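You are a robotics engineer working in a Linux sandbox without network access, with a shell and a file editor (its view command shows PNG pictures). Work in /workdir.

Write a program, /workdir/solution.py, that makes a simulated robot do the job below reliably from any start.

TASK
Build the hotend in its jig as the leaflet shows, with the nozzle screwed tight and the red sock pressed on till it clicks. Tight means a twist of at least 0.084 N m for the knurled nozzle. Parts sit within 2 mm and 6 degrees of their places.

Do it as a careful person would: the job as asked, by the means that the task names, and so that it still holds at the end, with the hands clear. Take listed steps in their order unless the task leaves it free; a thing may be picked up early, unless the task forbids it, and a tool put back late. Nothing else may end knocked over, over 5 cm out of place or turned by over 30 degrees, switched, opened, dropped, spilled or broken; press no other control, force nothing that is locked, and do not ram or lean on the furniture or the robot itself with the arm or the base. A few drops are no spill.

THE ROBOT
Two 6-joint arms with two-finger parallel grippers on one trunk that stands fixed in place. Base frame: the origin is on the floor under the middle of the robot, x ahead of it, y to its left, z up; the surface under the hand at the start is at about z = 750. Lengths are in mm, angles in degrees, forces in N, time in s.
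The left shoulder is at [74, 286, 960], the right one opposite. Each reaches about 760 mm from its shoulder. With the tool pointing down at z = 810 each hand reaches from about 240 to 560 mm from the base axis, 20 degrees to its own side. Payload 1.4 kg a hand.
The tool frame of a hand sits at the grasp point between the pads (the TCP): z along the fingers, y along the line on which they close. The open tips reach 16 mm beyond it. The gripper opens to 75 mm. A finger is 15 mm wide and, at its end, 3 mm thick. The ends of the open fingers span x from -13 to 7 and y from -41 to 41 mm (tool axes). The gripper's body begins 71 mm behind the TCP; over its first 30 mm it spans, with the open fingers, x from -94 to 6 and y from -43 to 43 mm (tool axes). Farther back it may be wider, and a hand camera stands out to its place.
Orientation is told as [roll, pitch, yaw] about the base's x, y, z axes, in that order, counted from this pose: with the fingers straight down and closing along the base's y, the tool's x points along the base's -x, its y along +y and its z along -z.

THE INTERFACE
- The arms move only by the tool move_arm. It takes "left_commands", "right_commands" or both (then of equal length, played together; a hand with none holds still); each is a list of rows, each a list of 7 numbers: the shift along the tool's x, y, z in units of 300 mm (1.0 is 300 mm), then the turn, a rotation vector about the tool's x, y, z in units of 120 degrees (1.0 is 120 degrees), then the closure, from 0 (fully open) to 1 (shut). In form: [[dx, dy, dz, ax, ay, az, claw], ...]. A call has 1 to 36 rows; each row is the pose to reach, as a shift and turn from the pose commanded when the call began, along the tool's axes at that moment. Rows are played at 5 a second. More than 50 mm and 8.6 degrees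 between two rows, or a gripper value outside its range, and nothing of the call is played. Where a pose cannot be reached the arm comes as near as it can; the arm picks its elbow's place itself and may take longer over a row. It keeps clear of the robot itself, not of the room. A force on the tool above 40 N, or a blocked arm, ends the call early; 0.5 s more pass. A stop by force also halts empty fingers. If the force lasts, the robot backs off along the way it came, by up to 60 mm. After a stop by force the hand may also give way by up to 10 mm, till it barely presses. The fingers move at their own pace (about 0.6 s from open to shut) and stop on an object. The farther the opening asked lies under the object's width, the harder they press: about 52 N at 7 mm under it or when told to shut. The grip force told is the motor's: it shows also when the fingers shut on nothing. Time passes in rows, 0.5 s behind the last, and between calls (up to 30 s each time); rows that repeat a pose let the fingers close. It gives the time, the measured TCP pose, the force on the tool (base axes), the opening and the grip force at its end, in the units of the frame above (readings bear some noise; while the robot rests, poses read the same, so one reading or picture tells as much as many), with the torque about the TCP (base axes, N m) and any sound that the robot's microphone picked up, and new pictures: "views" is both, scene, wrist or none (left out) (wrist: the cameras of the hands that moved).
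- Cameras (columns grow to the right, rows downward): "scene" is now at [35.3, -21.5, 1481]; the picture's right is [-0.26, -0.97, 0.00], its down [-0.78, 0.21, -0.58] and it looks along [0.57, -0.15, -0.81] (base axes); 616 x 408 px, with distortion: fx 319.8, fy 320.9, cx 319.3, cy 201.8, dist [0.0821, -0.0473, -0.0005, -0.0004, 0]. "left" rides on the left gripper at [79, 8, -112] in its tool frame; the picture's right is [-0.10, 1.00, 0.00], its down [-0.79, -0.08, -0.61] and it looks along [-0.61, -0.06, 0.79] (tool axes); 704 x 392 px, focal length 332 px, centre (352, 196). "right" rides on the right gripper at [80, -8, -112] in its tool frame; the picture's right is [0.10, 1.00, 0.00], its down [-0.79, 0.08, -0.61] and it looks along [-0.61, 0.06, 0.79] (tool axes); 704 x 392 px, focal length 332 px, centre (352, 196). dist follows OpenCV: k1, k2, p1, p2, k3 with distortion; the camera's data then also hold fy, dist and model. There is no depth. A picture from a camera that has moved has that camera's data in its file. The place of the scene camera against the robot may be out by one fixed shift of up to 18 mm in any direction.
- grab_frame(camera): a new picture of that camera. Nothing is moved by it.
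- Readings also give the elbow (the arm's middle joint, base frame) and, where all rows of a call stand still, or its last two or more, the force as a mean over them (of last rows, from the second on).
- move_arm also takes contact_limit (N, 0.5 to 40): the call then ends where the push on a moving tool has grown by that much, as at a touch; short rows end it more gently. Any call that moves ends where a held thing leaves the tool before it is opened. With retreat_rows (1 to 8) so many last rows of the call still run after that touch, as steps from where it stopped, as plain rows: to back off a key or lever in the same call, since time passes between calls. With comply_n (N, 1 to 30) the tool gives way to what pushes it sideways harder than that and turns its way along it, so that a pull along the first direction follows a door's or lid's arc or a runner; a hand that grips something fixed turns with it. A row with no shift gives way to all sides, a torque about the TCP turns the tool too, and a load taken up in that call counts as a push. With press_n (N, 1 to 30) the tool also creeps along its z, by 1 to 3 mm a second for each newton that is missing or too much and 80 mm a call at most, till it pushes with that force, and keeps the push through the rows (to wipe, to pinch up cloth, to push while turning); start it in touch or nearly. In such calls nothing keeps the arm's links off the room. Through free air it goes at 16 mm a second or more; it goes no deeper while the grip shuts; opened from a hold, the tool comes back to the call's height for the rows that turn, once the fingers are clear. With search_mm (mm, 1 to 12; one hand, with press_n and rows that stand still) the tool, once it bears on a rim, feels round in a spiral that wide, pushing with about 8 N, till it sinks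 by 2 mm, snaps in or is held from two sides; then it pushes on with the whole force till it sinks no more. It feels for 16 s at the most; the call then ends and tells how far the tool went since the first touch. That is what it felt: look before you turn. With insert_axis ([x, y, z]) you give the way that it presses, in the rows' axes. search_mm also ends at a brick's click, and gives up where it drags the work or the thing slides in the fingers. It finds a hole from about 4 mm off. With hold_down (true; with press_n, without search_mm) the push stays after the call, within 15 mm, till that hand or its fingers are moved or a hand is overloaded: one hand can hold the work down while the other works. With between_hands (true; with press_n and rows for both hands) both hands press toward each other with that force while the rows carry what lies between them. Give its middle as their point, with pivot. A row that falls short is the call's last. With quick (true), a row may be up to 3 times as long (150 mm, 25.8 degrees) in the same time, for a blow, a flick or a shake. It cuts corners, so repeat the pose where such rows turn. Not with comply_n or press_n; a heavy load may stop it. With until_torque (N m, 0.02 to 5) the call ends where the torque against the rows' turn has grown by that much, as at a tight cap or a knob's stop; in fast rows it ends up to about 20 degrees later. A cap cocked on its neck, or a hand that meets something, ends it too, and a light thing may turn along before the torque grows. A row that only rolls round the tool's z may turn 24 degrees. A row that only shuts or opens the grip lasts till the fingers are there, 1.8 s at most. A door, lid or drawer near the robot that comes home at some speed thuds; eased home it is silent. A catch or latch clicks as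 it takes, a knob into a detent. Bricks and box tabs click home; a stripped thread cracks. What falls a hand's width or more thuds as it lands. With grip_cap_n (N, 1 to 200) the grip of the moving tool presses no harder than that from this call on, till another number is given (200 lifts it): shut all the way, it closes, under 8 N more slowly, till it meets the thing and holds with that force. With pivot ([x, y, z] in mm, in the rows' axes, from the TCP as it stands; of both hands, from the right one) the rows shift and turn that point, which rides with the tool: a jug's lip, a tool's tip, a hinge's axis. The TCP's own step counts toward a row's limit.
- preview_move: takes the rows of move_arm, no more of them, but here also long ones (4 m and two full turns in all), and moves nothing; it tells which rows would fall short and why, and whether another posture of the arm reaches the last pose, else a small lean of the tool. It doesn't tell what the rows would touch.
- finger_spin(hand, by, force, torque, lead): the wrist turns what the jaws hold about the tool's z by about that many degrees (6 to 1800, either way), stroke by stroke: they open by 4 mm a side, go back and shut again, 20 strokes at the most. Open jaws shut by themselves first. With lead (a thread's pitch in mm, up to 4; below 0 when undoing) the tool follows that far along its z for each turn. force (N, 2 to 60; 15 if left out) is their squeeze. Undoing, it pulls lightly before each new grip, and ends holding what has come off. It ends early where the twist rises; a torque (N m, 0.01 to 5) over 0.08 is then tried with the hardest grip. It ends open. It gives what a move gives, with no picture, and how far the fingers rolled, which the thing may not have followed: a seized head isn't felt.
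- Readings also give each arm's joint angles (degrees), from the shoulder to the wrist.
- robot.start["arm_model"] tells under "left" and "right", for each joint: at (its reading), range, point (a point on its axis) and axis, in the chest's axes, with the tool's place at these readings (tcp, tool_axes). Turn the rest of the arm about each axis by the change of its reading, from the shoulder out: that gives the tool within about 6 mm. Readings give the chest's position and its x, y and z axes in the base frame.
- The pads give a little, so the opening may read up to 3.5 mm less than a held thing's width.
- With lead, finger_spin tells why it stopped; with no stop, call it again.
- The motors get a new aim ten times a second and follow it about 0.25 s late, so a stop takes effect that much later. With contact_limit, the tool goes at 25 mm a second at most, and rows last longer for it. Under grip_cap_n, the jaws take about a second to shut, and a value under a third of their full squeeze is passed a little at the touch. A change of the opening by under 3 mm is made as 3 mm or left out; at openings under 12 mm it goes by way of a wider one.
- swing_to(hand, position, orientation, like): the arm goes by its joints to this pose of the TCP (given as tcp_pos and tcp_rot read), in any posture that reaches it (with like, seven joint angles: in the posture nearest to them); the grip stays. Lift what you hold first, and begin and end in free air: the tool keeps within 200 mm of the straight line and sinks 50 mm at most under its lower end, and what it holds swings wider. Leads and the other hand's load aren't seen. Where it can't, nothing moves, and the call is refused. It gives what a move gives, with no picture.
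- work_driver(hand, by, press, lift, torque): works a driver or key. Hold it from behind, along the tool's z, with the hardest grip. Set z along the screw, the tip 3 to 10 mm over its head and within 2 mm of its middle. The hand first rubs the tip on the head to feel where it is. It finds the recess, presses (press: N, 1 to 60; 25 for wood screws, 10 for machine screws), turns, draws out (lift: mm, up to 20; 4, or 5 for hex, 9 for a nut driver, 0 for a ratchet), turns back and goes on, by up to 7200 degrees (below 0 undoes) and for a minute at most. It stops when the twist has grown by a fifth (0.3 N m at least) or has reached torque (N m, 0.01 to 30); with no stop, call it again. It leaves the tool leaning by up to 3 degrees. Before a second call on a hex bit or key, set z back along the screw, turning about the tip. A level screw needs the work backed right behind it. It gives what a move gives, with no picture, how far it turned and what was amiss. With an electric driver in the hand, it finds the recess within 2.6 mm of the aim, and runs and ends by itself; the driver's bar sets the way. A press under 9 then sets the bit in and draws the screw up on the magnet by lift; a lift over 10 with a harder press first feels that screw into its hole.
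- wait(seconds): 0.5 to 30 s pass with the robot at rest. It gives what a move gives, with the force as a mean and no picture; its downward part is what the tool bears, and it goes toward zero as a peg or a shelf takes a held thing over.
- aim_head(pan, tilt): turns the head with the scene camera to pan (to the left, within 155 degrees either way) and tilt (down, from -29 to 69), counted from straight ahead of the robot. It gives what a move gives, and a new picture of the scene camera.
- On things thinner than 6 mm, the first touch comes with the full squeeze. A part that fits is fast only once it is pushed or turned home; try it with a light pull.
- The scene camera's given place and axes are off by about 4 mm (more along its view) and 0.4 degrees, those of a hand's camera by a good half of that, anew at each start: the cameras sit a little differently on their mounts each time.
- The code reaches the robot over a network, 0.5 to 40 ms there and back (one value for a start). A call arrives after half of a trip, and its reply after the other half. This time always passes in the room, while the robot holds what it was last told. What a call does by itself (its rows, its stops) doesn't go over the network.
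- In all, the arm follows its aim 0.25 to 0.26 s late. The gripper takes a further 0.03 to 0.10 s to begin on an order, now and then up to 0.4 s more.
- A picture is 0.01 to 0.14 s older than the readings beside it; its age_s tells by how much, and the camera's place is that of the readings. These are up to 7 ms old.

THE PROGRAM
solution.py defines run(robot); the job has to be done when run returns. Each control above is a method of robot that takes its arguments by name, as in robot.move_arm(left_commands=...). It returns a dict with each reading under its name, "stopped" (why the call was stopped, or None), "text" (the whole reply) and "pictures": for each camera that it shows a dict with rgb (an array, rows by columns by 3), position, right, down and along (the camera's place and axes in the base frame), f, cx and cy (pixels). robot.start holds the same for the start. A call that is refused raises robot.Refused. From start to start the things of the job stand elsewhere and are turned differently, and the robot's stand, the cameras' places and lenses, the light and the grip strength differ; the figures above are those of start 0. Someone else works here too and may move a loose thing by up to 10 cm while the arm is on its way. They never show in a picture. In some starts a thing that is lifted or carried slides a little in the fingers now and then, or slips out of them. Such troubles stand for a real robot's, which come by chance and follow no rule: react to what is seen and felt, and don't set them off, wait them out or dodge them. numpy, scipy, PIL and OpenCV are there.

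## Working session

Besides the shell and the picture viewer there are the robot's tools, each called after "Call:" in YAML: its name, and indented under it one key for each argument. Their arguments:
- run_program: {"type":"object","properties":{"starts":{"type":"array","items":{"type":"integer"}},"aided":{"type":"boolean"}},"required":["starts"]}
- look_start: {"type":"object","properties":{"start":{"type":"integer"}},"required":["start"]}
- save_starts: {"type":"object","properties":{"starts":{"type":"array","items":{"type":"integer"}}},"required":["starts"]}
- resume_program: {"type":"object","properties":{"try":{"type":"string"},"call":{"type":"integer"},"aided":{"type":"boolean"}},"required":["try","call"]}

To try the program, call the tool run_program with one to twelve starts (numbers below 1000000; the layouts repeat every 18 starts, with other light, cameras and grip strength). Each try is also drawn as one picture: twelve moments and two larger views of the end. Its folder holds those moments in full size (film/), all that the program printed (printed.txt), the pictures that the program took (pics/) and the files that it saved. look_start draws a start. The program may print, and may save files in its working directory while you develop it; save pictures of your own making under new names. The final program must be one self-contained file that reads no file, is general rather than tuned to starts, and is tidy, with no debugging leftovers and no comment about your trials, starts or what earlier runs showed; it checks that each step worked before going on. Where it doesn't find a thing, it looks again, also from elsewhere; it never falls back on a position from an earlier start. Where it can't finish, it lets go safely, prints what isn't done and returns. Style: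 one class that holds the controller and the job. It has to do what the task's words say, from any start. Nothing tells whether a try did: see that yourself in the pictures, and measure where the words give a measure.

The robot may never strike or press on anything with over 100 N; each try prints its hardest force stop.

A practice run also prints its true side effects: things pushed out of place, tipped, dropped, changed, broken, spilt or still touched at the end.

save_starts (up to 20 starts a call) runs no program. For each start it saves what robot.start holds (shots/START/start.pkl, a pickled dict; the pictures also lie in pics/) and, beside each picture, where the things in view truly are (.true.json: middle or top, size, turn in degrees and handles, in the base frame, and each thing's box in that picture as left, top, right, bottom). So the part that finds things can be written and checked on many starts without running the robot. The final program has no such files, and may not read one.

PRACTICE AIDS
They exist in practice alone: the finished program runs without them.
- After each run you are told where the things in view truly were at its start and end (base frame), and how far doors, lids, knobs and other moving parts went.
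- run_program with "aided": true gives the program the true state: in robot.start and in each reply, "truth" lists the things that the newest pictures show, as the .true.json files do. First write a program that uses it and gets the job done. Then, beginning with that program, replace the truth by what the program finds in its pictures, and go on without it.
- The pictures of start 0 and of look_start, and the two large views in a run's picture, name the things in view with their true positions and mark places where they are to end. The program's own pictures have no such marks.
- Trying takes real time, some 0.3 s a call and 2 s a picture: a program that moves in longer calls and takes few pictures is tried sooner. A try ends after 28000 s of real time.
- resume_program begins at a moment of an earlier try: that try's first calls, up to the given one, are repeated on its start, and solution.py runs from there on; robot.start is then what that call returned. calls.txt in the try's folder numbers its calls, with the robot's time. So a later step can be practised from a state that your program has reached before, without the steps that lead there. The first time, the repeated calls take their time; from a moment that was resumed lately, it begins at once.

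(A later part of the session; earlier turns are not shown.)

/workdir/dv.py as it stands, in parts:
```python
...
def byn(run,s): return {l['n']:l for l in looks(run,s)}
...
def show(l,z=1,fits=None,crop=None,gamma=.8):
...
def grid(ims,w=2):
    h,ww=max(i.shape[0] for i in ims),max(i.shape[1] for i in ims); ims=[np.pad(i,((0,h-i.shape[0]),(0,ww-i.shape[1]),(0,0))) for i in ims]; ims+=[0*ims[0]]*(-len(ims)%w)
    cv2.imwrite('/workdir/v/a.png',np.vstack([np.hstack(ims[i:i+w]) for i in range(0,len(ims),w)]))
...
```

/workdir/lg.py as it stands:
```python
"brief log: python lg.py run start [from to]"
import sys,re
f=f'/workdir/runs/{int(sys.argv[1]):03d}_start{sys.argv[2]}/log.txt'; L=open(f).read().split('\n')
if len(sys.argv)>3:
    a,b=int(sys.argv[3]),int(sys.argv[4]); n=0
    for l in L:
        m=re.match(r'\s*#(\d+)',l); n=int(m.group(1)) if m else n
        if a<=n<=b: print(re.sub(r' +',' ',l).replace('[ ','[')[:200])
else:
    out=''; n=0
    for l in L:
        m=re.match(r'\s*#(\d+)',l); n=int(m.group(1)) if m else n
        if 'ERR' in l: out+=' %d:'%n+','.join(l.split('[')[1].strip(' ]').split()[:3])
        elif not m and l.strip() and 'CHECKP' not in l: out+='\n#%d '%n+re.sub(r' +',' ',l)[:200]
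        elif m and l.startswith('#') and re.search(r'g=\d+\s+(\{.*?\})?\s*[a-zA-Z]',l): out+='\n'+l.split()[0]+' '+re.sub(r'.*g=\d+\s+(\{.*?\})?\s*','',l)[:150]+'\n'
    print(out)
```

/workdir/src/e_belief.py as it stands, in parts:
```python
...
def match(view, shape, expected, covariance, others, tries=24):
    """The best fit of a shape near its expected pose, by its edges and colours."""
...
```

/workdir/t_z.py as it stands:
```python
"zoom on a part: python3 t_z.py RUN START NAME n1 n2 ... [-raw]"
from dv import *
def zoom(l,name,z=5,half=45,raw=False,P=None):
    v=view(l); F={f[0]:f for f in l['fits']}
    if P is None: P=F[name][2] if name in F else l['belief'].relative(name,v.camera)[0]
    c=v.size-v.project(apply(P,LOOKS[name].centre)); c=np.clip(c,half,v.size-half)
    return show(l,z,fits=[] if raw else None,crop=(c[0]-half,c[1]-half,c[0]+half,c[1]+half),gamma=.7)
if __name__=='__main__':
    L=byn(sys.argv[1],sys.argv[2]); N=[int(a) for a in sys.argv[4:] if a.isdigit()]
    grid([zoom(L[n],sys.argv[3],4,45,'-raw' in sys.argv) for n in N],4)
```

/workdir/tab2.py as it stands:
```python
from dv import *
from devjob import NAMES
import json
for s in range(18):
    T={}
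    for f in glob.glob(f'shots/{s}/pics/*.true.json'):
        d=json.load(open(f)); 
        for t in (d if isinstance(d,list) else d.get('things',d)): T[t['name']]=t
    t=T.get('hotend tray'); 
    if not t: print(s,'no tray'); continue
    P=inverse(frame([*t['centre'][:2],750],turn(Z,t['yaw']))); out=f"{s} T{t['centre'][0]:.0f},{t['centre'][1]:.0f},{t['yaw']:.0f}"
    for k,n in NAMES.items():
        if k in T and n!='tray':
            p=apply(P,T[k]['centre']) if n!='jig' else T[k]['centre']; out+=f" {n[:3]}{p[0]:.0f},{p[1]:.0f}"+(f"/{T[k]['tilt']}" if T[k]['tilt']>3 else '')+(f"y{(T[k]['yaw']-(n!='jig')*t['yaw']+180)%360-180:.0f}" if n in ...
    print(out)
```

```bash
cd /workdir; ls runs/031_start49 | grep -v cp_; sed -n 373,379p runs/031_start49/calls.txt | cut -c1-400; cat src/e_belief.py
```

```text
calls.txt
film
film.png
log.txt
looks.pkl
pics
printed.txt
solution.py
373 682.5 s move_arm
374 682.5 s grab_frame
375 685.0 s move_arm
376 686.0 s move_arm
377 687.0 s move_arm
378 687.9 s move_arm
379 689.5 s move_arm
from c_arm import *
from d_sight import *
from collections import Counter, namedtuple
from scipy.linalg import block_diag

DEGREE = np.pi / 180
# How well a shape fits (2 to 3 where it is there), the share of it in sight, its pose and the information on that.
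Fit = namedtuple('Fit', 'score share seen evidence')


def spread(x, y, z, roll, pitch, yaw, axes=np.eye(3)):
    """Covariance of a pose, from standard deviations (mm, degrees) along and about the given axes."""
    root = block_diag(axes, axes * DEGREE) * [x, y, z, roll, pitch, yaw]
    return root @ root.T


def about(pivot, covariance):
    """The covariance of a pose, from that of a point which rides with it at `pivot` from its origin."""
    lever = np.eye(6)
    lever[:3, 3:] = np.cross(np.eye(3), pivot)
    return lever @ covariance @ lever.T


class Belief:
    """A Kalman filter over the arms' errors and the poses of things. A thing's pose is held against its
    parent: the room (None), a hand or another thing."""

    def __init__(self, stands):
        self.values, self.parents, self.covariance = {}, {}, np.zeros((0, 0))
        self.joints, self.slack, self.flex = {}, dict.fromkeys(stands, np.zeros(6)), dict.fromkeys(stands, np.zeros(6))
        for hand, stand in stands.items():
            self.put((hand, 'stand'), stand, spread(2, 2, 1.5, 0.35, 0.35, 0))
            self.put((hand, 'offset'), np.zeros(6), np.diag(np.radians([0.7, 1.2, 1.2, 2, 2, 2]) ** 2))
            self.put((hand, 'sag'), np.radians([0, 0, -0.1, 1, 0.5, 0]), np.diag(np.radians([0, 0.15, 0.15, 0.5, 1, 0]) ** 2))

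    def slot(self, key):
        return 6 * list(self.values).index(key) + np.arange(6)

    def put(self, key, value, covariance, parent=None):
        if key not in self.values:
            self.covariance = np.pad(self.covariance, (0, 6))
        self.values[key], self.parents[key] = value, parent
        self.covariance[self.slot(key)] = self.covariance[:, self.slot(key)] = 0
        self.loosen(key, covariance)

    def loosen(self, key, covariance):
        self.covariance[np.ix_(self.slot(key), self.slot(key))] += covariance

    def doubt_arm(self, hand):
        self.loosen((hand, 'offset'), np.diag(np.radians([0.3, 0.4, 0.4, 0.8, 0.8, 0.8]) ** 2))

    def arm_read(self, hand, joints):
        """Note new joint readings. The play in the joints is forgotten as far as they have moved."""
        key, full = (hand, 'play'), np.radians([0.05, 0.08, 0.08, 0.22, 0.22, 0.2]) ** 2
        if key not in self.values:
            self.put(key, np.zeros(6), np.diag(full))
        else:
            keep = np.exp(-np.abs(joints - self.joints[hand]) / (3 * DEGREE))
            self.values[key] = self.values[key] * keep
            self.covariance[self.slot(key)] *= keep[:, None]
            self.covariance[:, self.slot(key)] *= keep
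            self.loosen(key, np.diag(full * (1 - keep ** 2)))
            self.slack[hand] = np.clip(self.slack[hand] + self.joints[hand] - joints, -SLACK, SLACK)
        self.joints[hand] = joints

    def joint_error(self, hand, joints, values):
        return values[hand, 'offset'] + values[hand, 'play'] + values[hand, 'sag'] * gravity_load(hand, joints)

    def joints_for(self, hand, poses):
        """The joint readings (slack aside) at which the tool would truly be at these poses."""
        joints = solve(hand, inverse(self.values[hand, 'stand']) @ poses)
        return joints - self.joint_error(hand, joints if joints.ndim == 1 else self.joints[hand], self.values)

    def pose(self, key, values=None):
        """Where a hand's tool, a camera or a thing truly is."""
        values = values or self.values
        if key is None:
            return np.eye(4)
        if key in SIDES:
            joints = self.joints[key] + self.slack[key] + self.flex[key] + self.joint_error(key, self.joints[key], values)
            return values[key, 'stand'] @ links(key, joints)[0]
        return self.pose(self.parents[key], values) @ values[key]

    def chain(self, key):
        if key in SIDES:
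            return [(key, error) for error in ('stand', 'offset', 'sag', 'play')]
        return [] if key is None else [key] + self.chain(self.parents[key])

    def relative(self, key, base):
        """A pose against another, its Jacobian and its covariance."""
        def pose(values):
            return inverse(self.pose(base, values)) @ self.pose(key, values)

        here, jacobian = pose(self.values), np.zeros((6, len(self.covariance)))
        for entry in set(self.chain(key)) ^ set(self.chain(base)):
            for column, step in zip(self.slot(entry), np.eye(6) * 1e-4):
                jacobian[:, column] = offset(pose({**self.values, entry: self.stepped(entry, step)}), here) / 1e-4
        return here, jacobian, jacobian @ self.covariance @ jacobian.T

    def stepped(self, key, step):
        value = self.values[key]
        return nudged(value, step) if value.ndim == 2 else value + step

    def learn(self, key, base, measured, evidence):
        """Take in a measurement of one pose against another, with its information matrix."""
        first, total = dict(self.values), np.zeros(len(self.covariance))
        for _ in range(2):
            here, jacobian, covariance = self.relative(key, base)
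            gain = self.covariance @ jacobian.T @ np.linalg.solve(np.eye(6) + evidence @ covariance, evidence)
            total = gain @ (offset(measured, here) + jacobian @ total)
            self.values = first
            self.values = {entry: self.stepped(entry, total[self.slot(entry)]) for entry in first}
        self.covariance = self.covariance - gain @ jacobian @ self.covariance
        self.covariance = (self.covariance + self.covariance.T) / 2


def match(view, shape, expected, covariance, others, tries=24):
    """The best fit of a shape near its expected pose, by its edges and colours."""
    outline, unseen = view.outline(shape, expected, others), Fit(0.0, 0.0, expected, np.zeros((6, 6)))
    if len(outline[0]) < 20 or outline[3] < 0.25:
        return unseen
    centre, covariance = apply(expected, shape.corners.mean(0)), covariance + spread(*[0.8] * 6)
    sideways = np.linalg.svd(centre[None])[2][1:]
    lever = np.c_[sideways, np.cross(centre - expected[:3, 3], sideways)]
    lateral = lever @ covariance @ lever.T
    reach = 3 * np.sqrt(np.linalg.eigvalsh(lateral)[-1]) * view.focal / centre[2] + 2
    rest = covariance - covariance @ lever.T @ np.linalg.solve(lateral + np.eye(2) * 1e-3, lever @ covariance)
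    sizes, axes = np.linalg.eigh(rest)
    steps = np.random.default_rng(0).normal(size=(tries, 6)) * np.sqrt(np.abs(sizes)) @ axes.T * 1.3
    guesses = []
    for step in [np.zeros(6), *steps]:
        pose = nudged(expected, step)
        score, shift = view.slide(outline, pose, reach)
        guesses.append((score, frame(rotation=shift) @ pose))
    certainty, fits = np.linalg.inv(covariance), []
    blur = np.std([view.project(apply(nudged(expected, step), outline[0])) for step in steps], 0).mean()
    for _, pose in sorted(guesses, key=lambda guess: -guess[0])[:3]:
        pose, _, _, met = refine([(view, outline)], pose, expected, certainty, np.geomspace(np.clip(blur, 1.5, 6), 0.8, 4), 24)
        away = offset(pose, expected)
        fits.append((met - 0.003 * away @ certainty @ away, pose))
    pose = max(fits, key=lambda fit: fit[0])[1]
    outline = view.outline(shape, pose, others)
    if len(outline[0]) < 20:
        return unseen
    pose = refine([(view, outline)], pose, expected, certainty, (1.5, 1, 0.8), 32)[0]
    pose, evidence, pull, met = refine([(view, outline)], pose, expected, certainty, (0.8, 0.7))
    evidence = evidence + np.linalg.inv(spread(*[100] * 6))
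    measured = nudged(pose, np.linalg.solve(evidence, pull))
    ray = np.linalg.svd(centre[None])[2].T
    depth = 0.1 * centre[2] ** 2 / view.focal / np.ptp(shape.corners, axis=0).max() + 0.001 * centre[2]
    evidence = np.linalg.inv(np.linalg.inv(evidence) + spread(depth, 0.1, 0.1, 0.15, 0.3, 0.3, ray))
    return Fit(met + view.plainness(outline, pose) + 0.2 * outline[3], outline[3], measured, evidence)


def match_fingers(views, expected, covariance):
    """The tool's pose against its camera and the information on it, from the fingers' silhouettes."""
    sights = []
    for view in views:
        points, along, sides, _ = view.outline(view.fingers, expected, [], 400)
        rim = (sides.min(1) < 0) & (points[:, 2] > -38)
        sights.append((view, (points[rim], along[rim], sides[rim])))
    certainty, fits = np.linalg.inv(covariance), []
    for depth in np.arange(-12, 12.1, 1.5):
        for view, outline in sights:
            pose = shifted(expected, Z * depth)
            pose = frame(rotation=view.slide(outline, pose, 12)[1]) @ pose
            fits.append(refine(sights, pose, expected, certainty, (2, 1.2, 0.8, 0.7)))
    pose, evidence, pull, _ = max(fits, key=lambda fit: fit[3])
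    return nudged(pose, np.linalg.solve(evidence, pull)), np.linalg.inv(np.linalg.inv(evidence) + spread(*[0.15] * 6))
```

```bash
cd /workdir; python3 - <<'E'
from t_z import *
for s,ns in ((49,(352,354,374)),(40,(283,311)),(44,(186,)),(37,(527,))):
    L=byn(31,s)
    for n in ns:
        l=L[n]; b=l['belief']; h=l['hand']; print(s,n,h,np.degrees(b.joints[h]),np.degrees(b.values[h,'offset']),np.degrees(b.flex[h])[3:5]/.08)
ims=[]
L=byn(31,40); ims+=[zoom(L[n],'nozzle',3,60) for n in (274,283,311,332)  if n in L]
print([n for n in L if 315<n<405])
ims+=[zoom(L[n],'nozzle',3,60) for n in [n for n in L if 326<n<405]]
grid(ims[:16],4)
E
```

```text
49 352 right [  67.62   69.84   40.61   55.9   121.37 -107.54] [0.06 0.56 0.72 0.54 0.01 2.85] [-0.41 -0.75]
49 354 right [  67.64   81.61   26.     61.28  121.67 -107.01] [0.04 0.55 0.72 0.51 0.01 2.8 ] [-1.73 -0.57]
49 374 right [  66.13   69.72   39.17   58.47  115.89 -107.77] [0.05 0.48 0.73 0.49 0.02 2.76] [ 0.68 -0.37]
40 283 right [ 35.62  61.8   60.45  28.29  56.12 -38.53] [-0.08  1.22 -0.84  1.05  1.07 -2.99] [ 0.21 -0.27]
40 311 right [ 38.14  65.12  50.76  38.72  65.65 -39.67] [-0.06  1.14 -1.    1.22  1.08 -3.07] [-0.1  -0.25]
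44 186 right [  44.96   66.38   42.35   65.43  104.07 -110.64] [ 1.29 -0.26  0.   -1.56  1.89 -3.44] [-0.43 -0.4 ]
37 527 right [37.46 68.72 45.15 28.66 88.39 -2.1 ] [ 0.31  1.09 -0.56  0.85  0.67  1.4 ] [-0.27  0.37]
[322, 326, 330, 334, 342, 346, 350, 354, 364, 368, 372, 375, 386, 390, 395, 398, 404]
```

View /workdir/v/a.png

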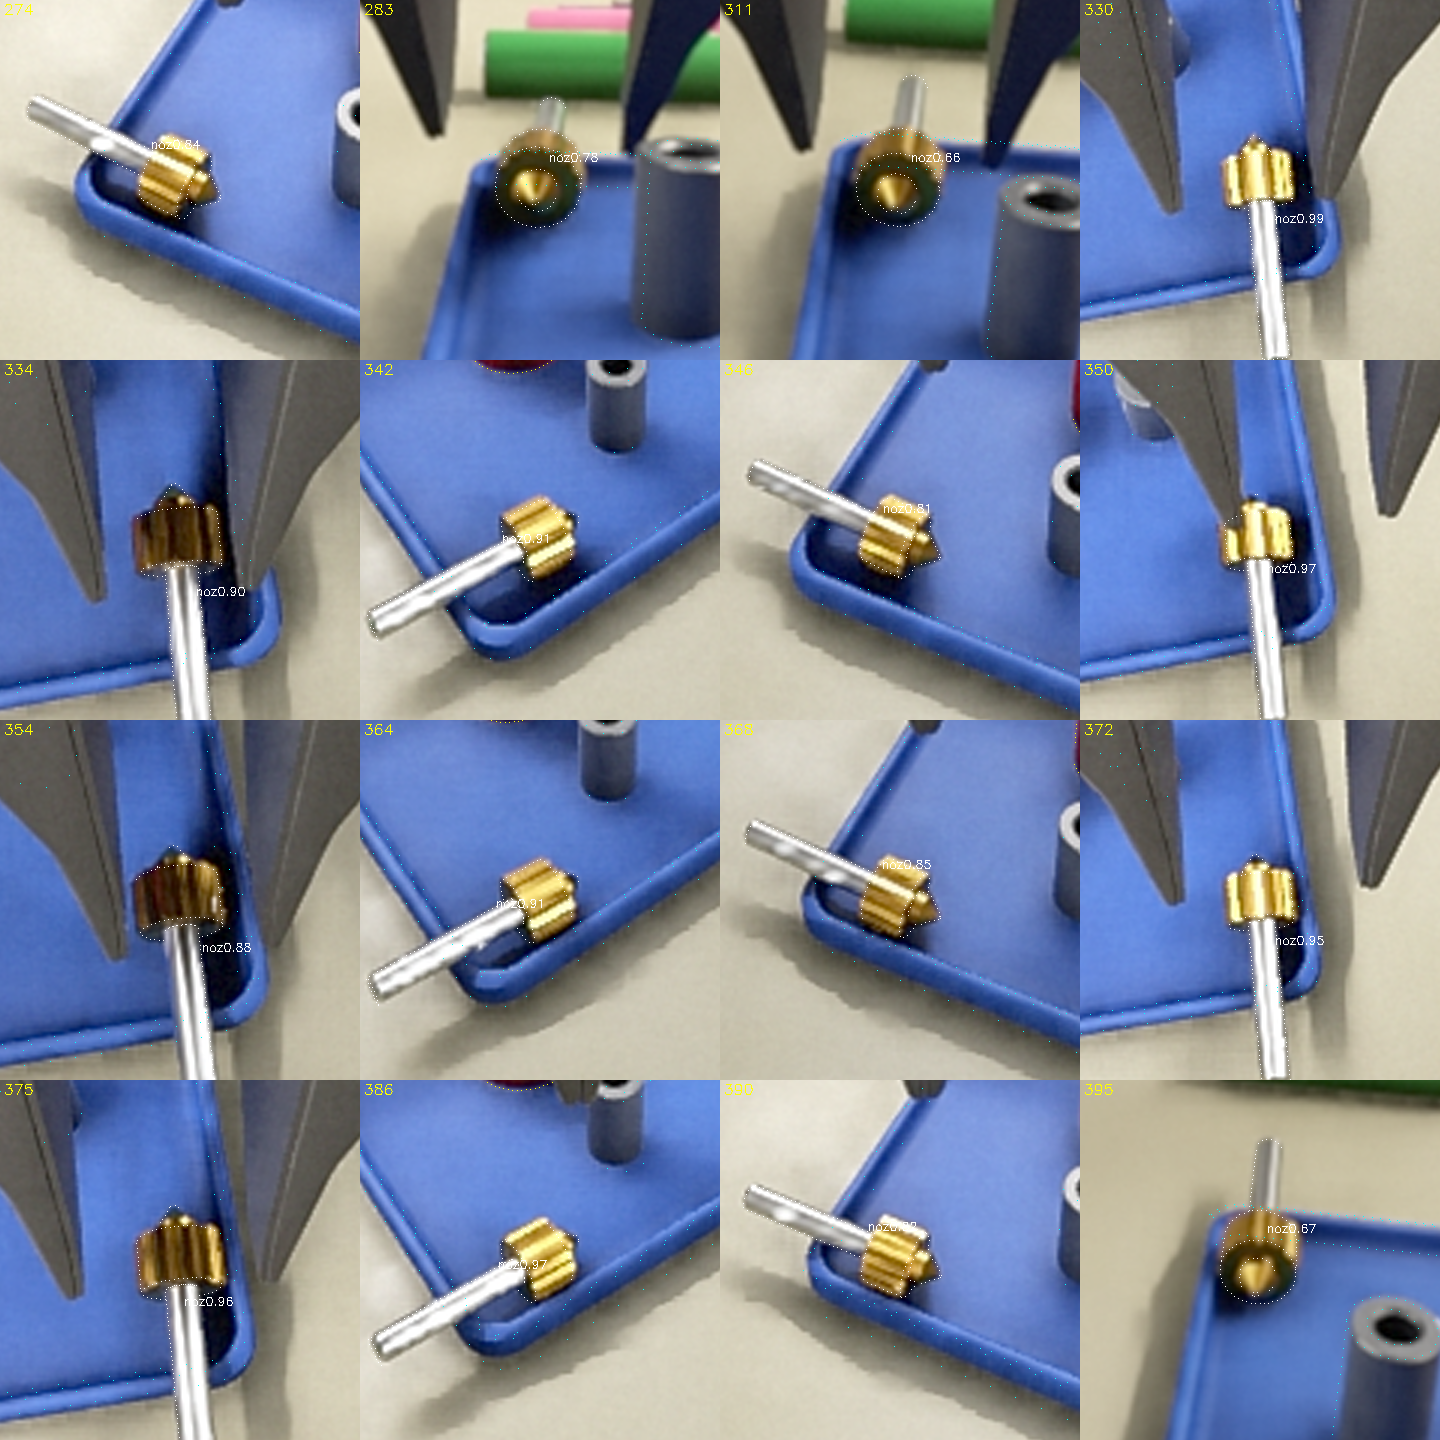

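```bash
cd /workdir; f(){ echo "== $1"; python3 lg.py 31 $1 $2 $3 | grep -v "tray\|noseek\| jig \| shroud \| fan " | sed 's/move_ //; s/ypr=//; s/tz=[-0-9.]* //; s/t=[0-9]* //; s/vs truth.*tilt/tilt/; s/g=[0-9]*//'| cut -c1-120; }; f 42 288 322;  f 42 420 430
```

```text
== 42
#288 r [316.2 -40.7 768.6] [1. -8. -0.] F=[2 2 -1] w=29.9  
#289 r [319.6 -37.7 768.9] [1. -9. 0.] F=[-2 -2 2] w=29.9  
#290 r [320.1 -37.3 769. ] [1. -9. 0.] F=[-1 -2 1] w=17.0  {'grip_cap_n': 20} 
#291 r [319.8 -37.2 800. ] [1. -9. 0.] F=[1 0 -2] w=17.0  
 #292 ring 0.62 moved [1.2 0.1 -0.8 -0. -0.8 0. ] tilt 4/0
STEP ring held #292
PLAN ring right [3.1 0. 0.1 0. ] w18+12 [1. -9. 0.] [-22. -5. 0.] 1s
#293 r [307.9 -50.6 879.7] [1. -9. 0.] F=[-2 0 -2] w=17.0  
#294 swing r [376.3 -185.1 881.4] [-22. -6. 0.] F=[-3 -1 0] w=17.0  
#295 r [374.8 -184.8 862.6] [-21. -5. 0.] F=[-1 0 1] w=17.0  
 #296 ring 0.96 moved [-0.1 0. 0. -0. -0.7 -0. ] tilt 1/5
#297 r [374.2 -186.2 839.4] [-22. -4. 0.] F=[0 1 2] w=17.0  
#298 r [372. -186.7 836. ] [-22. -3. -1.] F=[-3 -1 -1] w=17.0  
#299 r [379.3 -184.9 841.1] [-22. -4. 0.] F=[-1 0 -2] w=17.0  
 #300 ring 0.86 moved [-0.1 0. 0.1 0.1 0.5 0.1] tilt 1/5
#301 r [375.4 -186. 837.2] [-22. -5. -0.] F=[0 0 -1] w=17.0  
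#302 r [374.9 -184.9 832.4] [-21. -4. -0.] F=[3 0 5] w=17.0  
 ERR ring [-1.5 0.4 2.3 0.4 -0.2 0.4]
#303 r [374.3 -185.2 833.1] [-21. -4. -0.] F=[-1 0 0] w=17.0  
#304 r [371.8 -188.1 836.2] [-22. -8. 4.] F=[4 2 0] w=17.0  
#305 r [373.3 -186.5 832.3] [-22. -4. -0.] F=[-5 -2 3] w=17.0  
 ERR ring [-3.3 -0.9 2.3 0.8 -0.1 0. ]
 #306 ring 1.08 moved [0.3 -0.1 -0.1 -0.4 -1.4 0. ] tilt 1/3
#307 r [372.8 -186.2 834. ] [-22. -4. -0.] F=[0 0 1] w=17.0  
#308 r [375.1 -186. 836.6] [-22. -3. -0.] F=[-1 0 0] w=17.0  
#309 r [375.8 -186. 833.6] [-22. -3. 0.] F=[4 0 2] w=17.0  
 ERR ring [-1.2 -0.5 3.5 0.2 -0.3 0.2]
#310 r [374.9 -186. 833.8] [-22. -3. -0.] F=[0 0 0] w=17.0  
#311 r [371. -186.8 836. ] [-22. -6. 4.] F=[6 3 -1] w=17.0  
#312 r [370.6 -187.1 835.8] [-22. -6. 4.] F=[3 1 -1] w=17.0  
#313 r [370.6 -187.1 835.8] [-22. -6. 4.] F=[2 1 -2] w=17.0  
#314 r [373.9 -185.3 832.7] [-22. -3. -0.] F=[-4 -3 2] w=17.0  
 ERR ring [-2.7 0.5 2.5 0.4 -0.4 0.2]
 #315 ring 1.17 moved [0.1 -0.1 -0. -0.3 -0.8 0.1] tilt 0/4
#316 r [373.8 -185.2 833.9] [-22. -3. 0.] F=[0 -1 1] w=17.0  
#317 r [373. -189. 836.6] [-22. -5. 4.] F=[4 1 0] w=17.0  
#318 r [374.6 -187. 832.6] [-22. -2. -0.] F=[-4 -3 2] w=17.0  
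 ERR ring [-2.3 -1.4 2.4 0.5 -0.1 0.1]
#319 r [374.3 -187. 833.6] [-22. -2. -0.] F=[-1 0 -1] w=17.0  
#320 r [377.2 -185.3 837.9] [-22. -2. -0.] F=[-4 -2 0] w=17.0  
#321 r [376.8 -183.7 833.6] [-22. -2. 0.] F=[5 0 0] w=17.0  
 ERR ring [-0.3 1.9 3.4 0.4 -0.8 -0. ]
 #322 ring 1.08 moved [-0.1 0.1 0.1 0.1 0.2 -0. ] tilt 1/4
== 42
 #420 ring 1.12 moved [0. 0. -0. -0.1 -0.4 0. ] tilt 0/3
#421 r [373. -182.5 832.9] [-31. -3. -0.] F=[0 0 0] w=17.0  
#422 r [373.3 -183.9 835.2] [-31. -2. -0.] F=[-4 -1 0] w=17.0  
#423 r [374. -184.5 836.3] [-32. -2. -0.] F=[1 1 -2] w=17.0  
#424 r [376.5 -184.6 829.3] [-32. -3. -0.] F=[4 1 0] w=17.0  
 ERR ring [2.2 -1.9 -0.5 -0.2 -0.1 -0.4]
 #425 ring 1.16 moved [0. -0. 0. -0.3 -0.4 0.1] tilt 1/3
#426 r [375.6 -184.4 828.6] [-32. -3. -0.] F=[0 0 0] w=17.0  
#427 r [375.8 -184.5 828.6] [-32. -3. -0.] F=[-2 -1 0] w=28.1  
#428 r [375.4 -184.4 853.8] [-32. -3. -0.] F=[1 -1 -2] w=28.1  
 #429 ring 1.54 moved [0.1 -0.3 1.3 -0.7 -1.7 0. ] tilt 1/0
SEATED ring cooler est [0. 0. 0.] true [-0. 8.1 815. ] 810.0 tilt 0 yaw 76.0
STEP core #429
#430 r [375.7 -184. 880.8] [-32. -3. -0.] F=[0 0 -2] w=28.1  
```

```bash
cd /workdir; python3 - <<'E'
from t_z import *
ims=[]
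L=byn(31,42); N=[n for n in L if 200<n<256][1:5]+[n for n in L if 292<n<342][1:5]; print(N)
ims+=[zoom(L[n],'ring',5,36) for n in N]
L=byn(31,44); N=[n for n in L if 215<n<276][1:5]; ims+=[zoom(L[n],'ring',5,36) for n in N]
L=byn(31,45); N=[n for n in L if 200<n<244][:4]; ims+=[zoom(L[n],'ring',5,36) for n in N]
grid(ims[:16],4)
E
```

```text
[209, 219, 227, 234, 300, 306, 315, 322]
```

View /workdir/v/a.png

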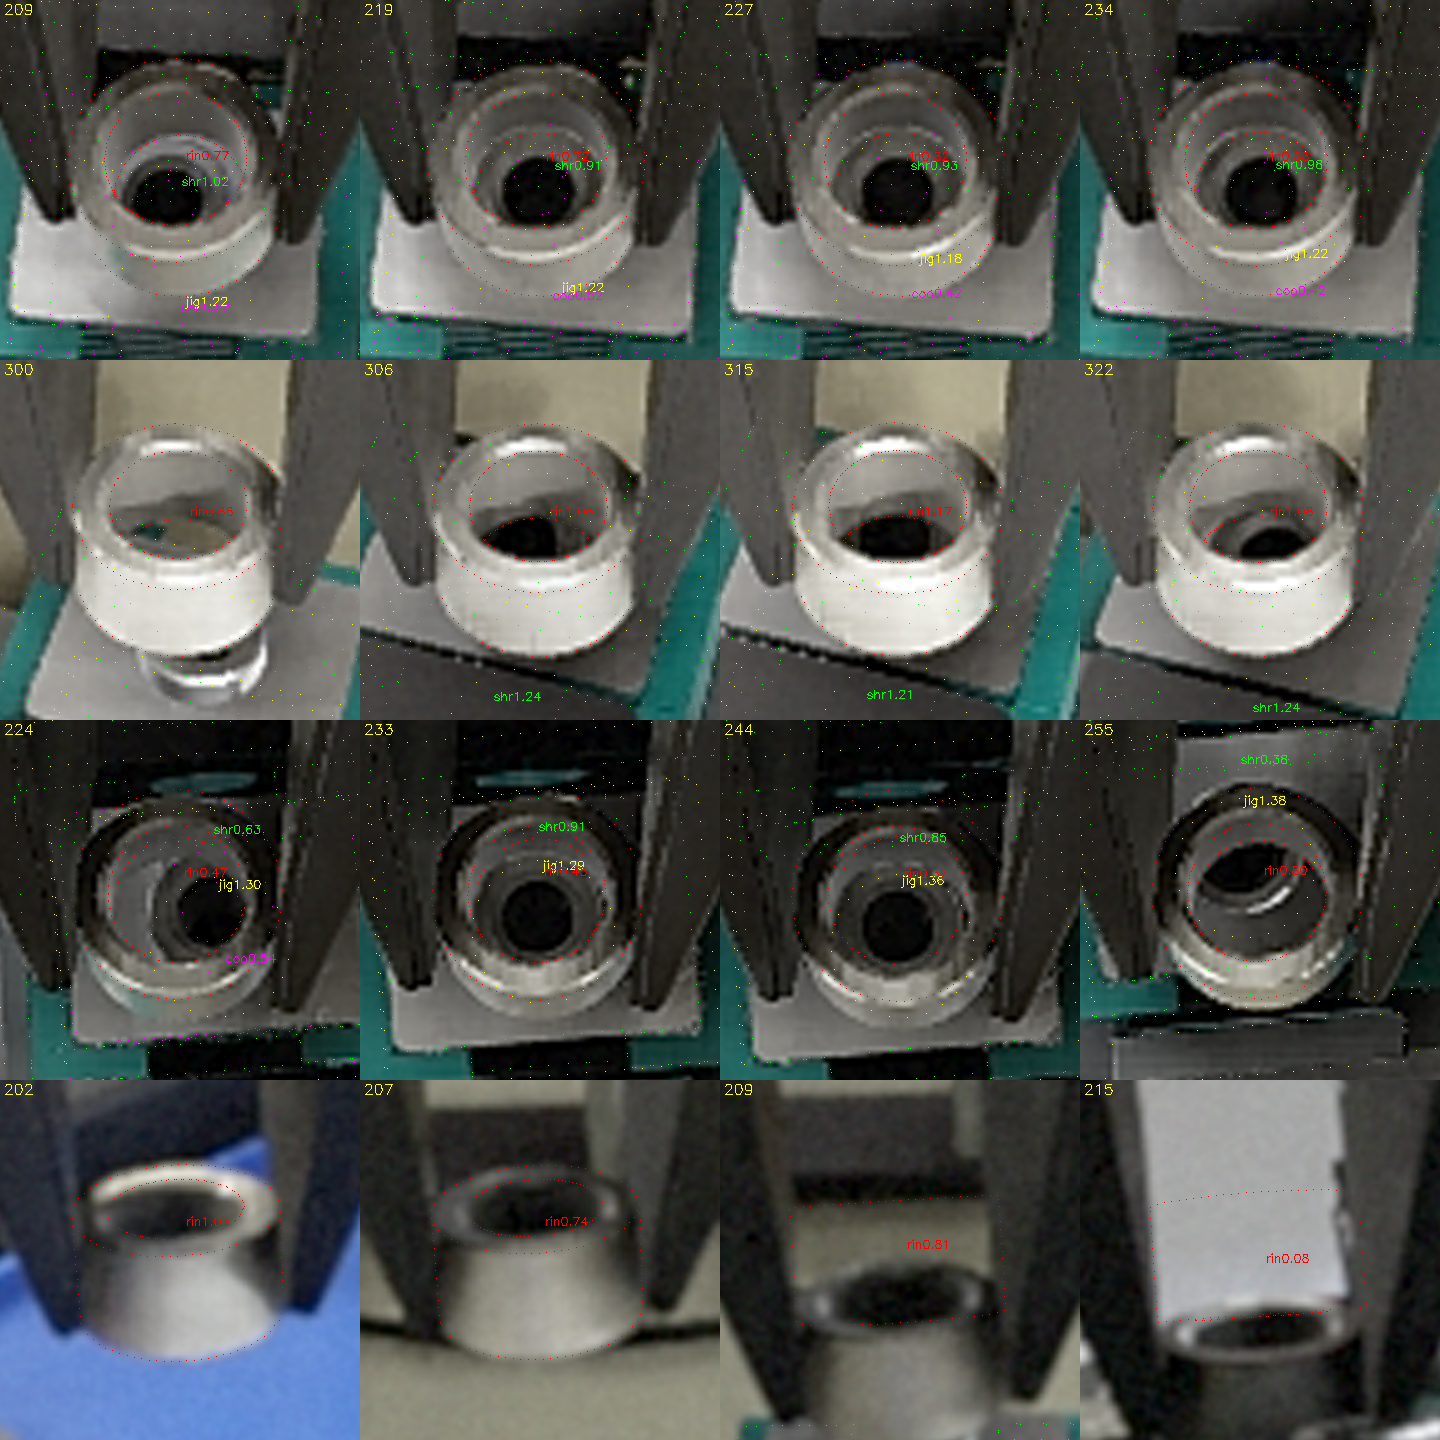

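```bash
cd /workdir
python3 - <<'E'
import re,glob,numpy as np
for f in sorted(glob.glob('/workdir/runs/031_*/log.txt')):
    held=None; out=[]
    for l in open(f):
        m=re.match(r'STEP (\w+) (held)?',l)
        if m: held=m.group(1) if m.group(2) else None
        if l.startswith('SEATED'): held=None
        m=re.match(r'\s+#(\d+) (\w+) ([-\d.]+) moved \[(.*?)\].*tilt (\S+)',l)
        if m and m.group(2)==held:
            v=np.array(m.group(4).split(),float)
            if np.linalg.norm(v[:3])>2.5 or np.linalg.norm(v[3:5])>5 or float(m.group(3))<0.1: out.append(f'  #{m.group(1)} {held} {m.group(3)} d={np.linalg.norm(v[:3]):.1f} a={np.linalg.norm(v[3:5]):.0f} tilt {m.group(5)}')
    print(f.split('/')[-2],';'.join(out))
E
```

```text
031_start36 
031_start37   #275 core 1.16 d=3.4 a=2 tilt 3/2
031_start38 
031_start40   #247 core 1.13 d=2.9 a=4 tilt 4/4;  #640 sock 0.88 d=2.1 a=9 tilt 12/10
031_start42   #552 nozzle 0.97 d=2.8 a=2 tilt 2/2
031_start44   #220 ring 0.56 d=2.1 a=7 tilt 7/4
031_start45   #209 ring 0.81 d=8.5 a=22 tilt 22/2;  #215 ring 0.08 d=2.9 a=3 tilt 2/18;  #236 ring -0.04 d=0.0 a=0 tilt 3/14;  #243 ring 0.46 d=11.2 a=1 tilt 3/11;  #249 ring 0.61 d=8.4 a=1 tilt 89/81;  #283 ring 0.02 d=0.2 a=2 tilt 1/5;  #432 nozzle 1.00 d=4.0 a=5 tilt 5/1;  #436 nozzle 0.54 d=7.0 a=1 tilt 1/0;  #440 nozzle 1.06 d=3.4 a=3 tilt 2/0;  #497 nozzle 0.75 d=2.7 a=4 tilt 3/9;  #518 nozzle 0.70 d=6.2 a=9 tilt 8/10
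031_start46   #104 shroud 1.06 d=5.4 a=4 tilt 4/3
031_start48 
031_start49 
031_start50 
031_start51 
```

```bash
cd /workdir; f(){ echo "== $1"; python3 lg.py 31 $1 $2 $3 | grep -v "tray\|noseek\| jig \| shroud \| fan " | sed 's/move_ //; s/ypr=//; s/tz=[-0-9.]* //; s/t=[0-9]* //; s/vs truth.*tilt/tilt/; s/g=[0-9]*//'| cut -c1-120; }; f 36 286 312;  f 45 200 212; f 45 428 447
```

```text
== 36
#286 r [488.9 56.7 808.4] [29. -25. 1.] F=[2 1 -1] w=12.2  {'grip_cap_n': 40} 
#287 r [486.7 56. 834.3] [30. -25. 0.] F=[0 -1 -2] w=12.2  
 #288 nozzle 1.25 moved [0.1 -1.2 -0.6 -1.7 0.4 0.1] tilt 3/1
STEP nozzle held #288
PLAN nozzle right [3.2 0. 0.2 0. ] w12.6+12 [40. -25. -0.] [-3. -22. 1.] 1s
#289 r [482.1 52.5 876.6] [30. -25. 0.] F=[-1 -1 -3] w=12.2  
#290 swing r [496.9 -150.2 891.6] [14. -23. 0.] F=[8 1 0] w=12.2  
#291 swing r [514.9 -347.7 900.6] [-3. -22. 1.] F=[-6 0 -3] w=12.2  
#292 r [515.7 -344.9 909.5] [-2. -22. 1.] F=[-1 0 -3] w=12.2  
 #293 core 1.14 moved [0. 0. -0. -0. -0.4 -0. ] tilt 1/0
 #293 nozzle 1.30 moved [0.6 0. -0.9 0.1 0.4 0. ] tilt 1/3
#294 r [516. -344.5 889.7] [-2. -23. 1.] F=[5 -1 0] w=12.2  
#295 r [515.2 -345. 885.1] [-3. -23. 1.] F=[-6 1 -1] w=12.2  
 #296 core 1.36 moved [0. 0.2 -0.1 -0.1 -0.2 0. ] tilt 1/0
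 #296 nozzle 1.21 moved [0.4 -0. -0.2 -0. 0. -0. ] tilt 1/2
#297 r [516.4 -344.2 885.9] [-3. -23. 1.] F=[6 -2 2] w=12.2  
#298 r [515.3 -345.1 885.3] [-2. -23. 1.] F=[6 -1 2] w=12.2  
#299 r [522.4 -346.4 883.7] [-3. -25. 1.] F=[2 -1 4] w=12.2  
 ERR nozzle [9. -1.5 32.6 -2.9 0.4 -0.4]
#300 r [523.5 -346.5 884.8] [-3. -25. 1.] F=[0 0 1] w=12.2  
#301 r [519.5 -345.5 885.6] [-2. -24. 1.] F=[1 -1 0] w=12.2  
#302 r [516. -345. 885.4] [-2. -24. 1.] F=[-1 -1 -1] w=12.2  
#303 r [515.8 -344.7 885.1] [-2. -23. 1.] F=[5 -1 2] w=12.2  
#304 r [523.3 -344.8 881.2] [-3. -25. 1.] F=[1 0 3] w=12.2  
 ERR nozzle [9.7 0.3 30.1 -3.1 0.3 -0.1]
 #305 core 0.19 moved [0.2 -0.1 0. 0. 0.1 -0. ] tilt 1/33
 #305 nozzle 0.97 moved [-0. -0.1 -0. -0.1 0.1 0. ] tilt 3/1
#306 r [522.7 -344.2 881. ] [-3. -25. 1.] F=[-1 0 0] w=12.2  
#307 r [513.7 -346.8 882. ] [-3. -23. 1.] F=[-1 1 -3] w=12.2  
#308 r [513.3 -345.2 884.6] [-3. -23. 1.] F=[0 0 -3] w=12.2  
#309 r [514.3 -344.3 885. ] [-3. -23. 1.] F=[-6 0 -1] w=12.2  
#310 r [520.6 -344.9 880.7] [-3. -25. 1.] F=[1 -1 3] w=12.2  
 ERR nozzle [6.3 0.1 29.5 -2.5 0.3 -0.2]
#311 r [520.7 -344.9 881.4] [-3. -25. 1.] F=[2 0 1] w=12.2  
#312 r [513.1 -342.7 881.4] [-2. -23. 1.] F=[-3 0 -2] w=12.2  
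== 45
#200 l [455.7 245.5 771.8] [-43. -32. -0.] F=[0 0 2] w=17.0  {'grip_cap_n': 20} 
#201 l [456.2 245.2 801.4] [-43. -32. -0.] F=[-1 0 -3] w=17.0  
 #202 ring 1.05 moved [1. -1.1 -1.6 -0.9 -0.7 -0. ] tilt 3/0
STEP ring held #202
PLAN ring left [4.3 0. 0.8 0. ] w18+12 [48. -29. -3.] [-79. -29. 0.] 0s
#203 l [439.9 248. 880.2] [-43. -32. 0.] F=[-1 0 -3] w=17.0  
#204 swing l [469.3 87.8 905.7] [-61. -31. 1.] F=[-8 2 -2] w=17.0  
#205 swing l [474.3 -70.9 850.8] [-77. -24. -4.] F=[-8 7 -1] w=17.0  
#206 l [489.4 -87. 866.4] [-80. -30. 1.] F=[-3 2 0] w=17.0  
 #207 ring 0.74 moved [-0. 0. -0.2 1.1 0. -0. ] tilt 1/2
#208 l [490.5 -84.6 837.2] [-79. -30. 0.] F=[7 -5 0] w=17.0  
 #209 ring 0.81 moved [-0.3 0.8 8.5 21.6 3.3 -1.2] tilt 22/2
#210 l [491.3 -83.3 830.6] [-77. -53. -1.] F=[8 -5 0] w=17.0  
#211 l [494.5 -86.1 828.9] [-79. -54. 1.] F=[2 0 5] w=17.0  
 ERR ring [5.1 -3.7 13. -1.7 1.3 -0.2]
#212 l [494.7 -86.7 830.5] [-79. -54. 1.] F=[2 0 0] w=17.0  
== 45
#428 l [485.8 -69.1 864.4] [-70. -49. 2.] F=[-5 2 0] w=11.8  
 ERR nozzle [-1.7 1.4 22. 0.3 -0.4 -0.2]
 #429 core 0.82 moved [-0.5 -0.1 0.1 0. -0. 0.2] tilt 0/0
 #429 nozzle 0.85 moved [-0. 0. -0.1 0.7 0.2 -0. ] tilt 1/2
#430 l [485.3 -68.2 857. ] [-70. -50. 2.] F=[1 -1 2] w=11.8  
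 ERR nozzle [-1.6 2.1 14.6 0.4 -0.3 0.3]
#431 l [486.1 -68.3 852. ] [-70. -50. 2.] F=[0 -1 2] w=11.8  
 ERR nozzle [-0.8 1.7 9.7 0.2 -0.1 -0.1]
 #432 core 0.80 moved [-0. -0. 0.1 -0.2 0. -0.2] tilt 0/0
 #432 nozzle 1.00 moved [-1.3 3.8 -0.3 4.4 1.6 0.2] tilt 5/1
#433 l [486.2 -68.4 852.7] [-70. -50. 2.] F=[-1 0 0] w=11.8  
#434 l [486.3 -68.5 852.8] [-70. -50. 2.] F=[1 -1 0] w=22.9  
#435 l [486.4 -68.7 876.1] [-70. -50. 2.] F=[1 0 -2] w=22.9  
 #436 core 0.81 moved [-0.1 -0.1 0. 0. 0. -0.1] tilt 0/0
 #436 nozzle 0.54 moved [-1.7 6.5 2.1 -0.7 -0.1 -0.3] tilt 1/0
#437 swing l [244.7 420.1 959.5] [32. -0. -0.] F=[5 2 2] w=22.9  
#438 swing r [461.5 -55. 925.9] [-30. -30. 0.] F=[-2 -1 0] w=30.0  
#439 r [463.2 -53.9 922.8] [-30. -30. 0.] F=[-4 -4 -2] w=14.1  
 #440 core 1.00 moved [0.1 0.2 0. 0. -0. -0. ] tilt 0/0
 #440 nozzle 1.06 moved [0.5 -3.3 0.4 2.2 -1.6 -0.7] tilt 2/0
#441 swing r [467.1 -87. 923.4] [30. -19. -0.] F=[8 5 1] w=0.0  
#442 r [467.3 -87.9 928.3] [30. -20. 0.] F=[0 1 -1] w=0.0  
 #443 core 0.89 moved [-0. 0.1 0.1 -0. -0. -0. ] tilt 0/0
 #443 nozzle 0.99 moved [0.6 -1.1 -0.6 1.7 0.9 0.1] tilt 3/0
#444 swing r [469.7 -80.9 931.5] [0. -20. 0.] F=[0 0 0] w=0.0  
#445 r [468.6 -77.5 927.5] [0. -20. 0.] F=[-4 -3 -2] w=0.0  
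 #446 core 1.07 moved [-0. 0.1 -0. 0. -0. -0.1] tilt 0/0
 #446 nozzle 0.90 moved [-0.3 -0. 0.6 -1. -0.6 -0.3] tilt 2/0
SEATED nozzle None est [0.6 -1.6 8.3] true [-0. 8. 830.] 808.0 tilt 0 yaw -50.0
PRINT Setback: the nozzle does not sit in its place
#447 r [468.7 -77.8 927.5] [0. -20. 0.] F=[0 1 -1] w=0.0  
```

```bash
cd /workdir; python3 - <<'E'
from dv import *
ims=[]
for r,s,n0 in ((31,50,232),(31,42,489),(31,38,115)):
    L=byn(r,s); N=[n for n in L if n>n0][:2]; ims+=[show(L[n]) for n in N]
    l=L[N[1]]; print(s,{k:(v['centre'],v['yaw'],v['tilt']) for k,v in l['truth'].items() if k in('tray','nozzle','cooler','jig','sock')})
grid(ims)
E
python3 tab2.py | cut -c1-200
```

```text
50 {'jig': ([415.0, -122.0, 772.0], -136.0, 0), 'cooler': ([420.0, -128.0, 790.0], 44.0, 0), 'nozzle': ([485.0, 204.0, 760.0], -1.0, 103), 'sock': ([445.0, 290.0, 765.0], -90.0, 0), 'tray': ([429.0, 154.0, 763.0], -90.0, 0)}
42 {'jig': ([381.0, -174.0, 772.0], -120.0, 0), 'cooler': ([388.0, -178.0, 790.0], -120.0, 0), 'nozzle': ([496.0, 203.0, 756.0], 20.0, 82), 'sock': ([438.0, 174.0, 765.0], -21.0, 0), 'tray': ([427.0, 50.0, 763.0], -90.0, 0)}
38 {'jig': ([445.0, -193.0, 772.0], 167.0, 0), 'cooler': ([566.0, -73.0, 767.0], -92.0, 98), 'nozzle': ([527.0, 102.0, 762.0], 180.0, 94), 'sock': ([493.0, 176.0, 765.0], 82.0, 0), 'tray': ([478.0, 56.0, 763.0], -90.0, 0)}
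0 T531,-50,-86 jig517,-348y-83 coo139,-38y12 shr62,-0y0 fan5,-0y0 rin-45,-16 cor-63,37/5 noz-108,-17 soc-136,17
1 T534,-52,-92 jig511,-311y-22 coo134,-36y-108 shr73,-10y17 fan5,0y0 rin-45,-16 cor-80,19 noz-163,-34/105 soc-137,17
2 T479,55,-90 jig445,-193y167 coo125,0y0 shr56,-17y173 fan5,0y0 rin-45,-16 cor-123,-38/5 noz-47,49/95 soc-121,14
3 T479,5,-90 jig486,-222y26 coo125,0y0 shr62,0y0 fan5,0y0 rin-45,-16 cor-68,28 noz-151,-40/93 soc-140,3
4 T529,-45,-90 jig526,-277y-102 coo130,29y-161 shr86,-23y-89 fan5,0y0 rin-45,-16 cor-111,-58 noz-153,-35/93 soc-109,21
5 T432,-49,-89 jig438,-274y163 coo125,1y0 shr62,-0y0 fan5,-0y0 rin-44,-17 cor-78,34 noz-157,50/88 soc-136,14
6 T429,105,-90 jig381,-174y-120 coo134,-59y27 shr62,0y0 fan5,0y0 rin-45,-16 cor-80,18 noz-91,54/98 soc-132,-17
7 T529,5,-90 jig485,-265y-45 coo145,-3y167 shr62,0y0 fan5,0y0 rin-45,-16 cor-78,-57/25 noz-49,28/82 soc-136,16
8 T529,5,-90 jig535,-284y-148 coo92,-56y-102 shr62,0y0 fan5,0y0 rin-45,-16 cor-181,-24/90 noz-90,-26/92 soc-136,16
9 T479,155,-90 jig493,-93y-180 coo115,35y-109 shr62,-0y0 fan5,0y0 rin-45,-16 cor-159,-57/23 noz-52,-58/82 soc-114,17
10 T529,55,-90 jig503,-211y-128 coo79,-59y-177 shr62,0y0 fan5,0y0 rin-45,-16 cor-80,18 noz-93,-38/82 soc-130,9
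11 T479,105,-90 jig478,-140y-90 coo147,19y-121 shr62,0y0 fan5,0y0 rin-45,-16 cor-132,-20 noz-97,-49/95 soc-136,16
12 T479,155,-90 jig481,-137y17 coo147,-56y-69 shr59,18y-90 fan5,0y0 rin-45,-16 cor-48,38/5 noz-123,-34/82 soc-136,16
13 T520,54,-91 jig482,-217y166 coo125,0y0 shr62,0y0 fan5,0y0 rin-46,-17 cor-85,-16 noz-123,-106/82 soc-175,19
14 T429,155,-90 jig415,-122y-136 coo118,27y-115 shr62,-0y0 fan5,0y0 rin-45,-16 cor-80,18 noz-49,56/102 soc-136,16
15 T520,1,-95 jig501,-272y-126 coo146,33y77 shr61,0y0 fan5,0y0 rin-46,-16 cor-83,57/25 noz-62,-84/82 soc-136,16
16 T466,-50,-90 jig430,-345y-22 coo145,35y110 shr62,1y0 fan5,0y0 rin-45,-16 cor-112,69 noz-91,-2/82 soc-136,16
17 T529,155,-90 jig501,-92y-177 coo208,50/98y161 shr62,0y0 fan5,0y0 rin-45,-16 cor-69,32 noz-108,-18 soc-136,16
```

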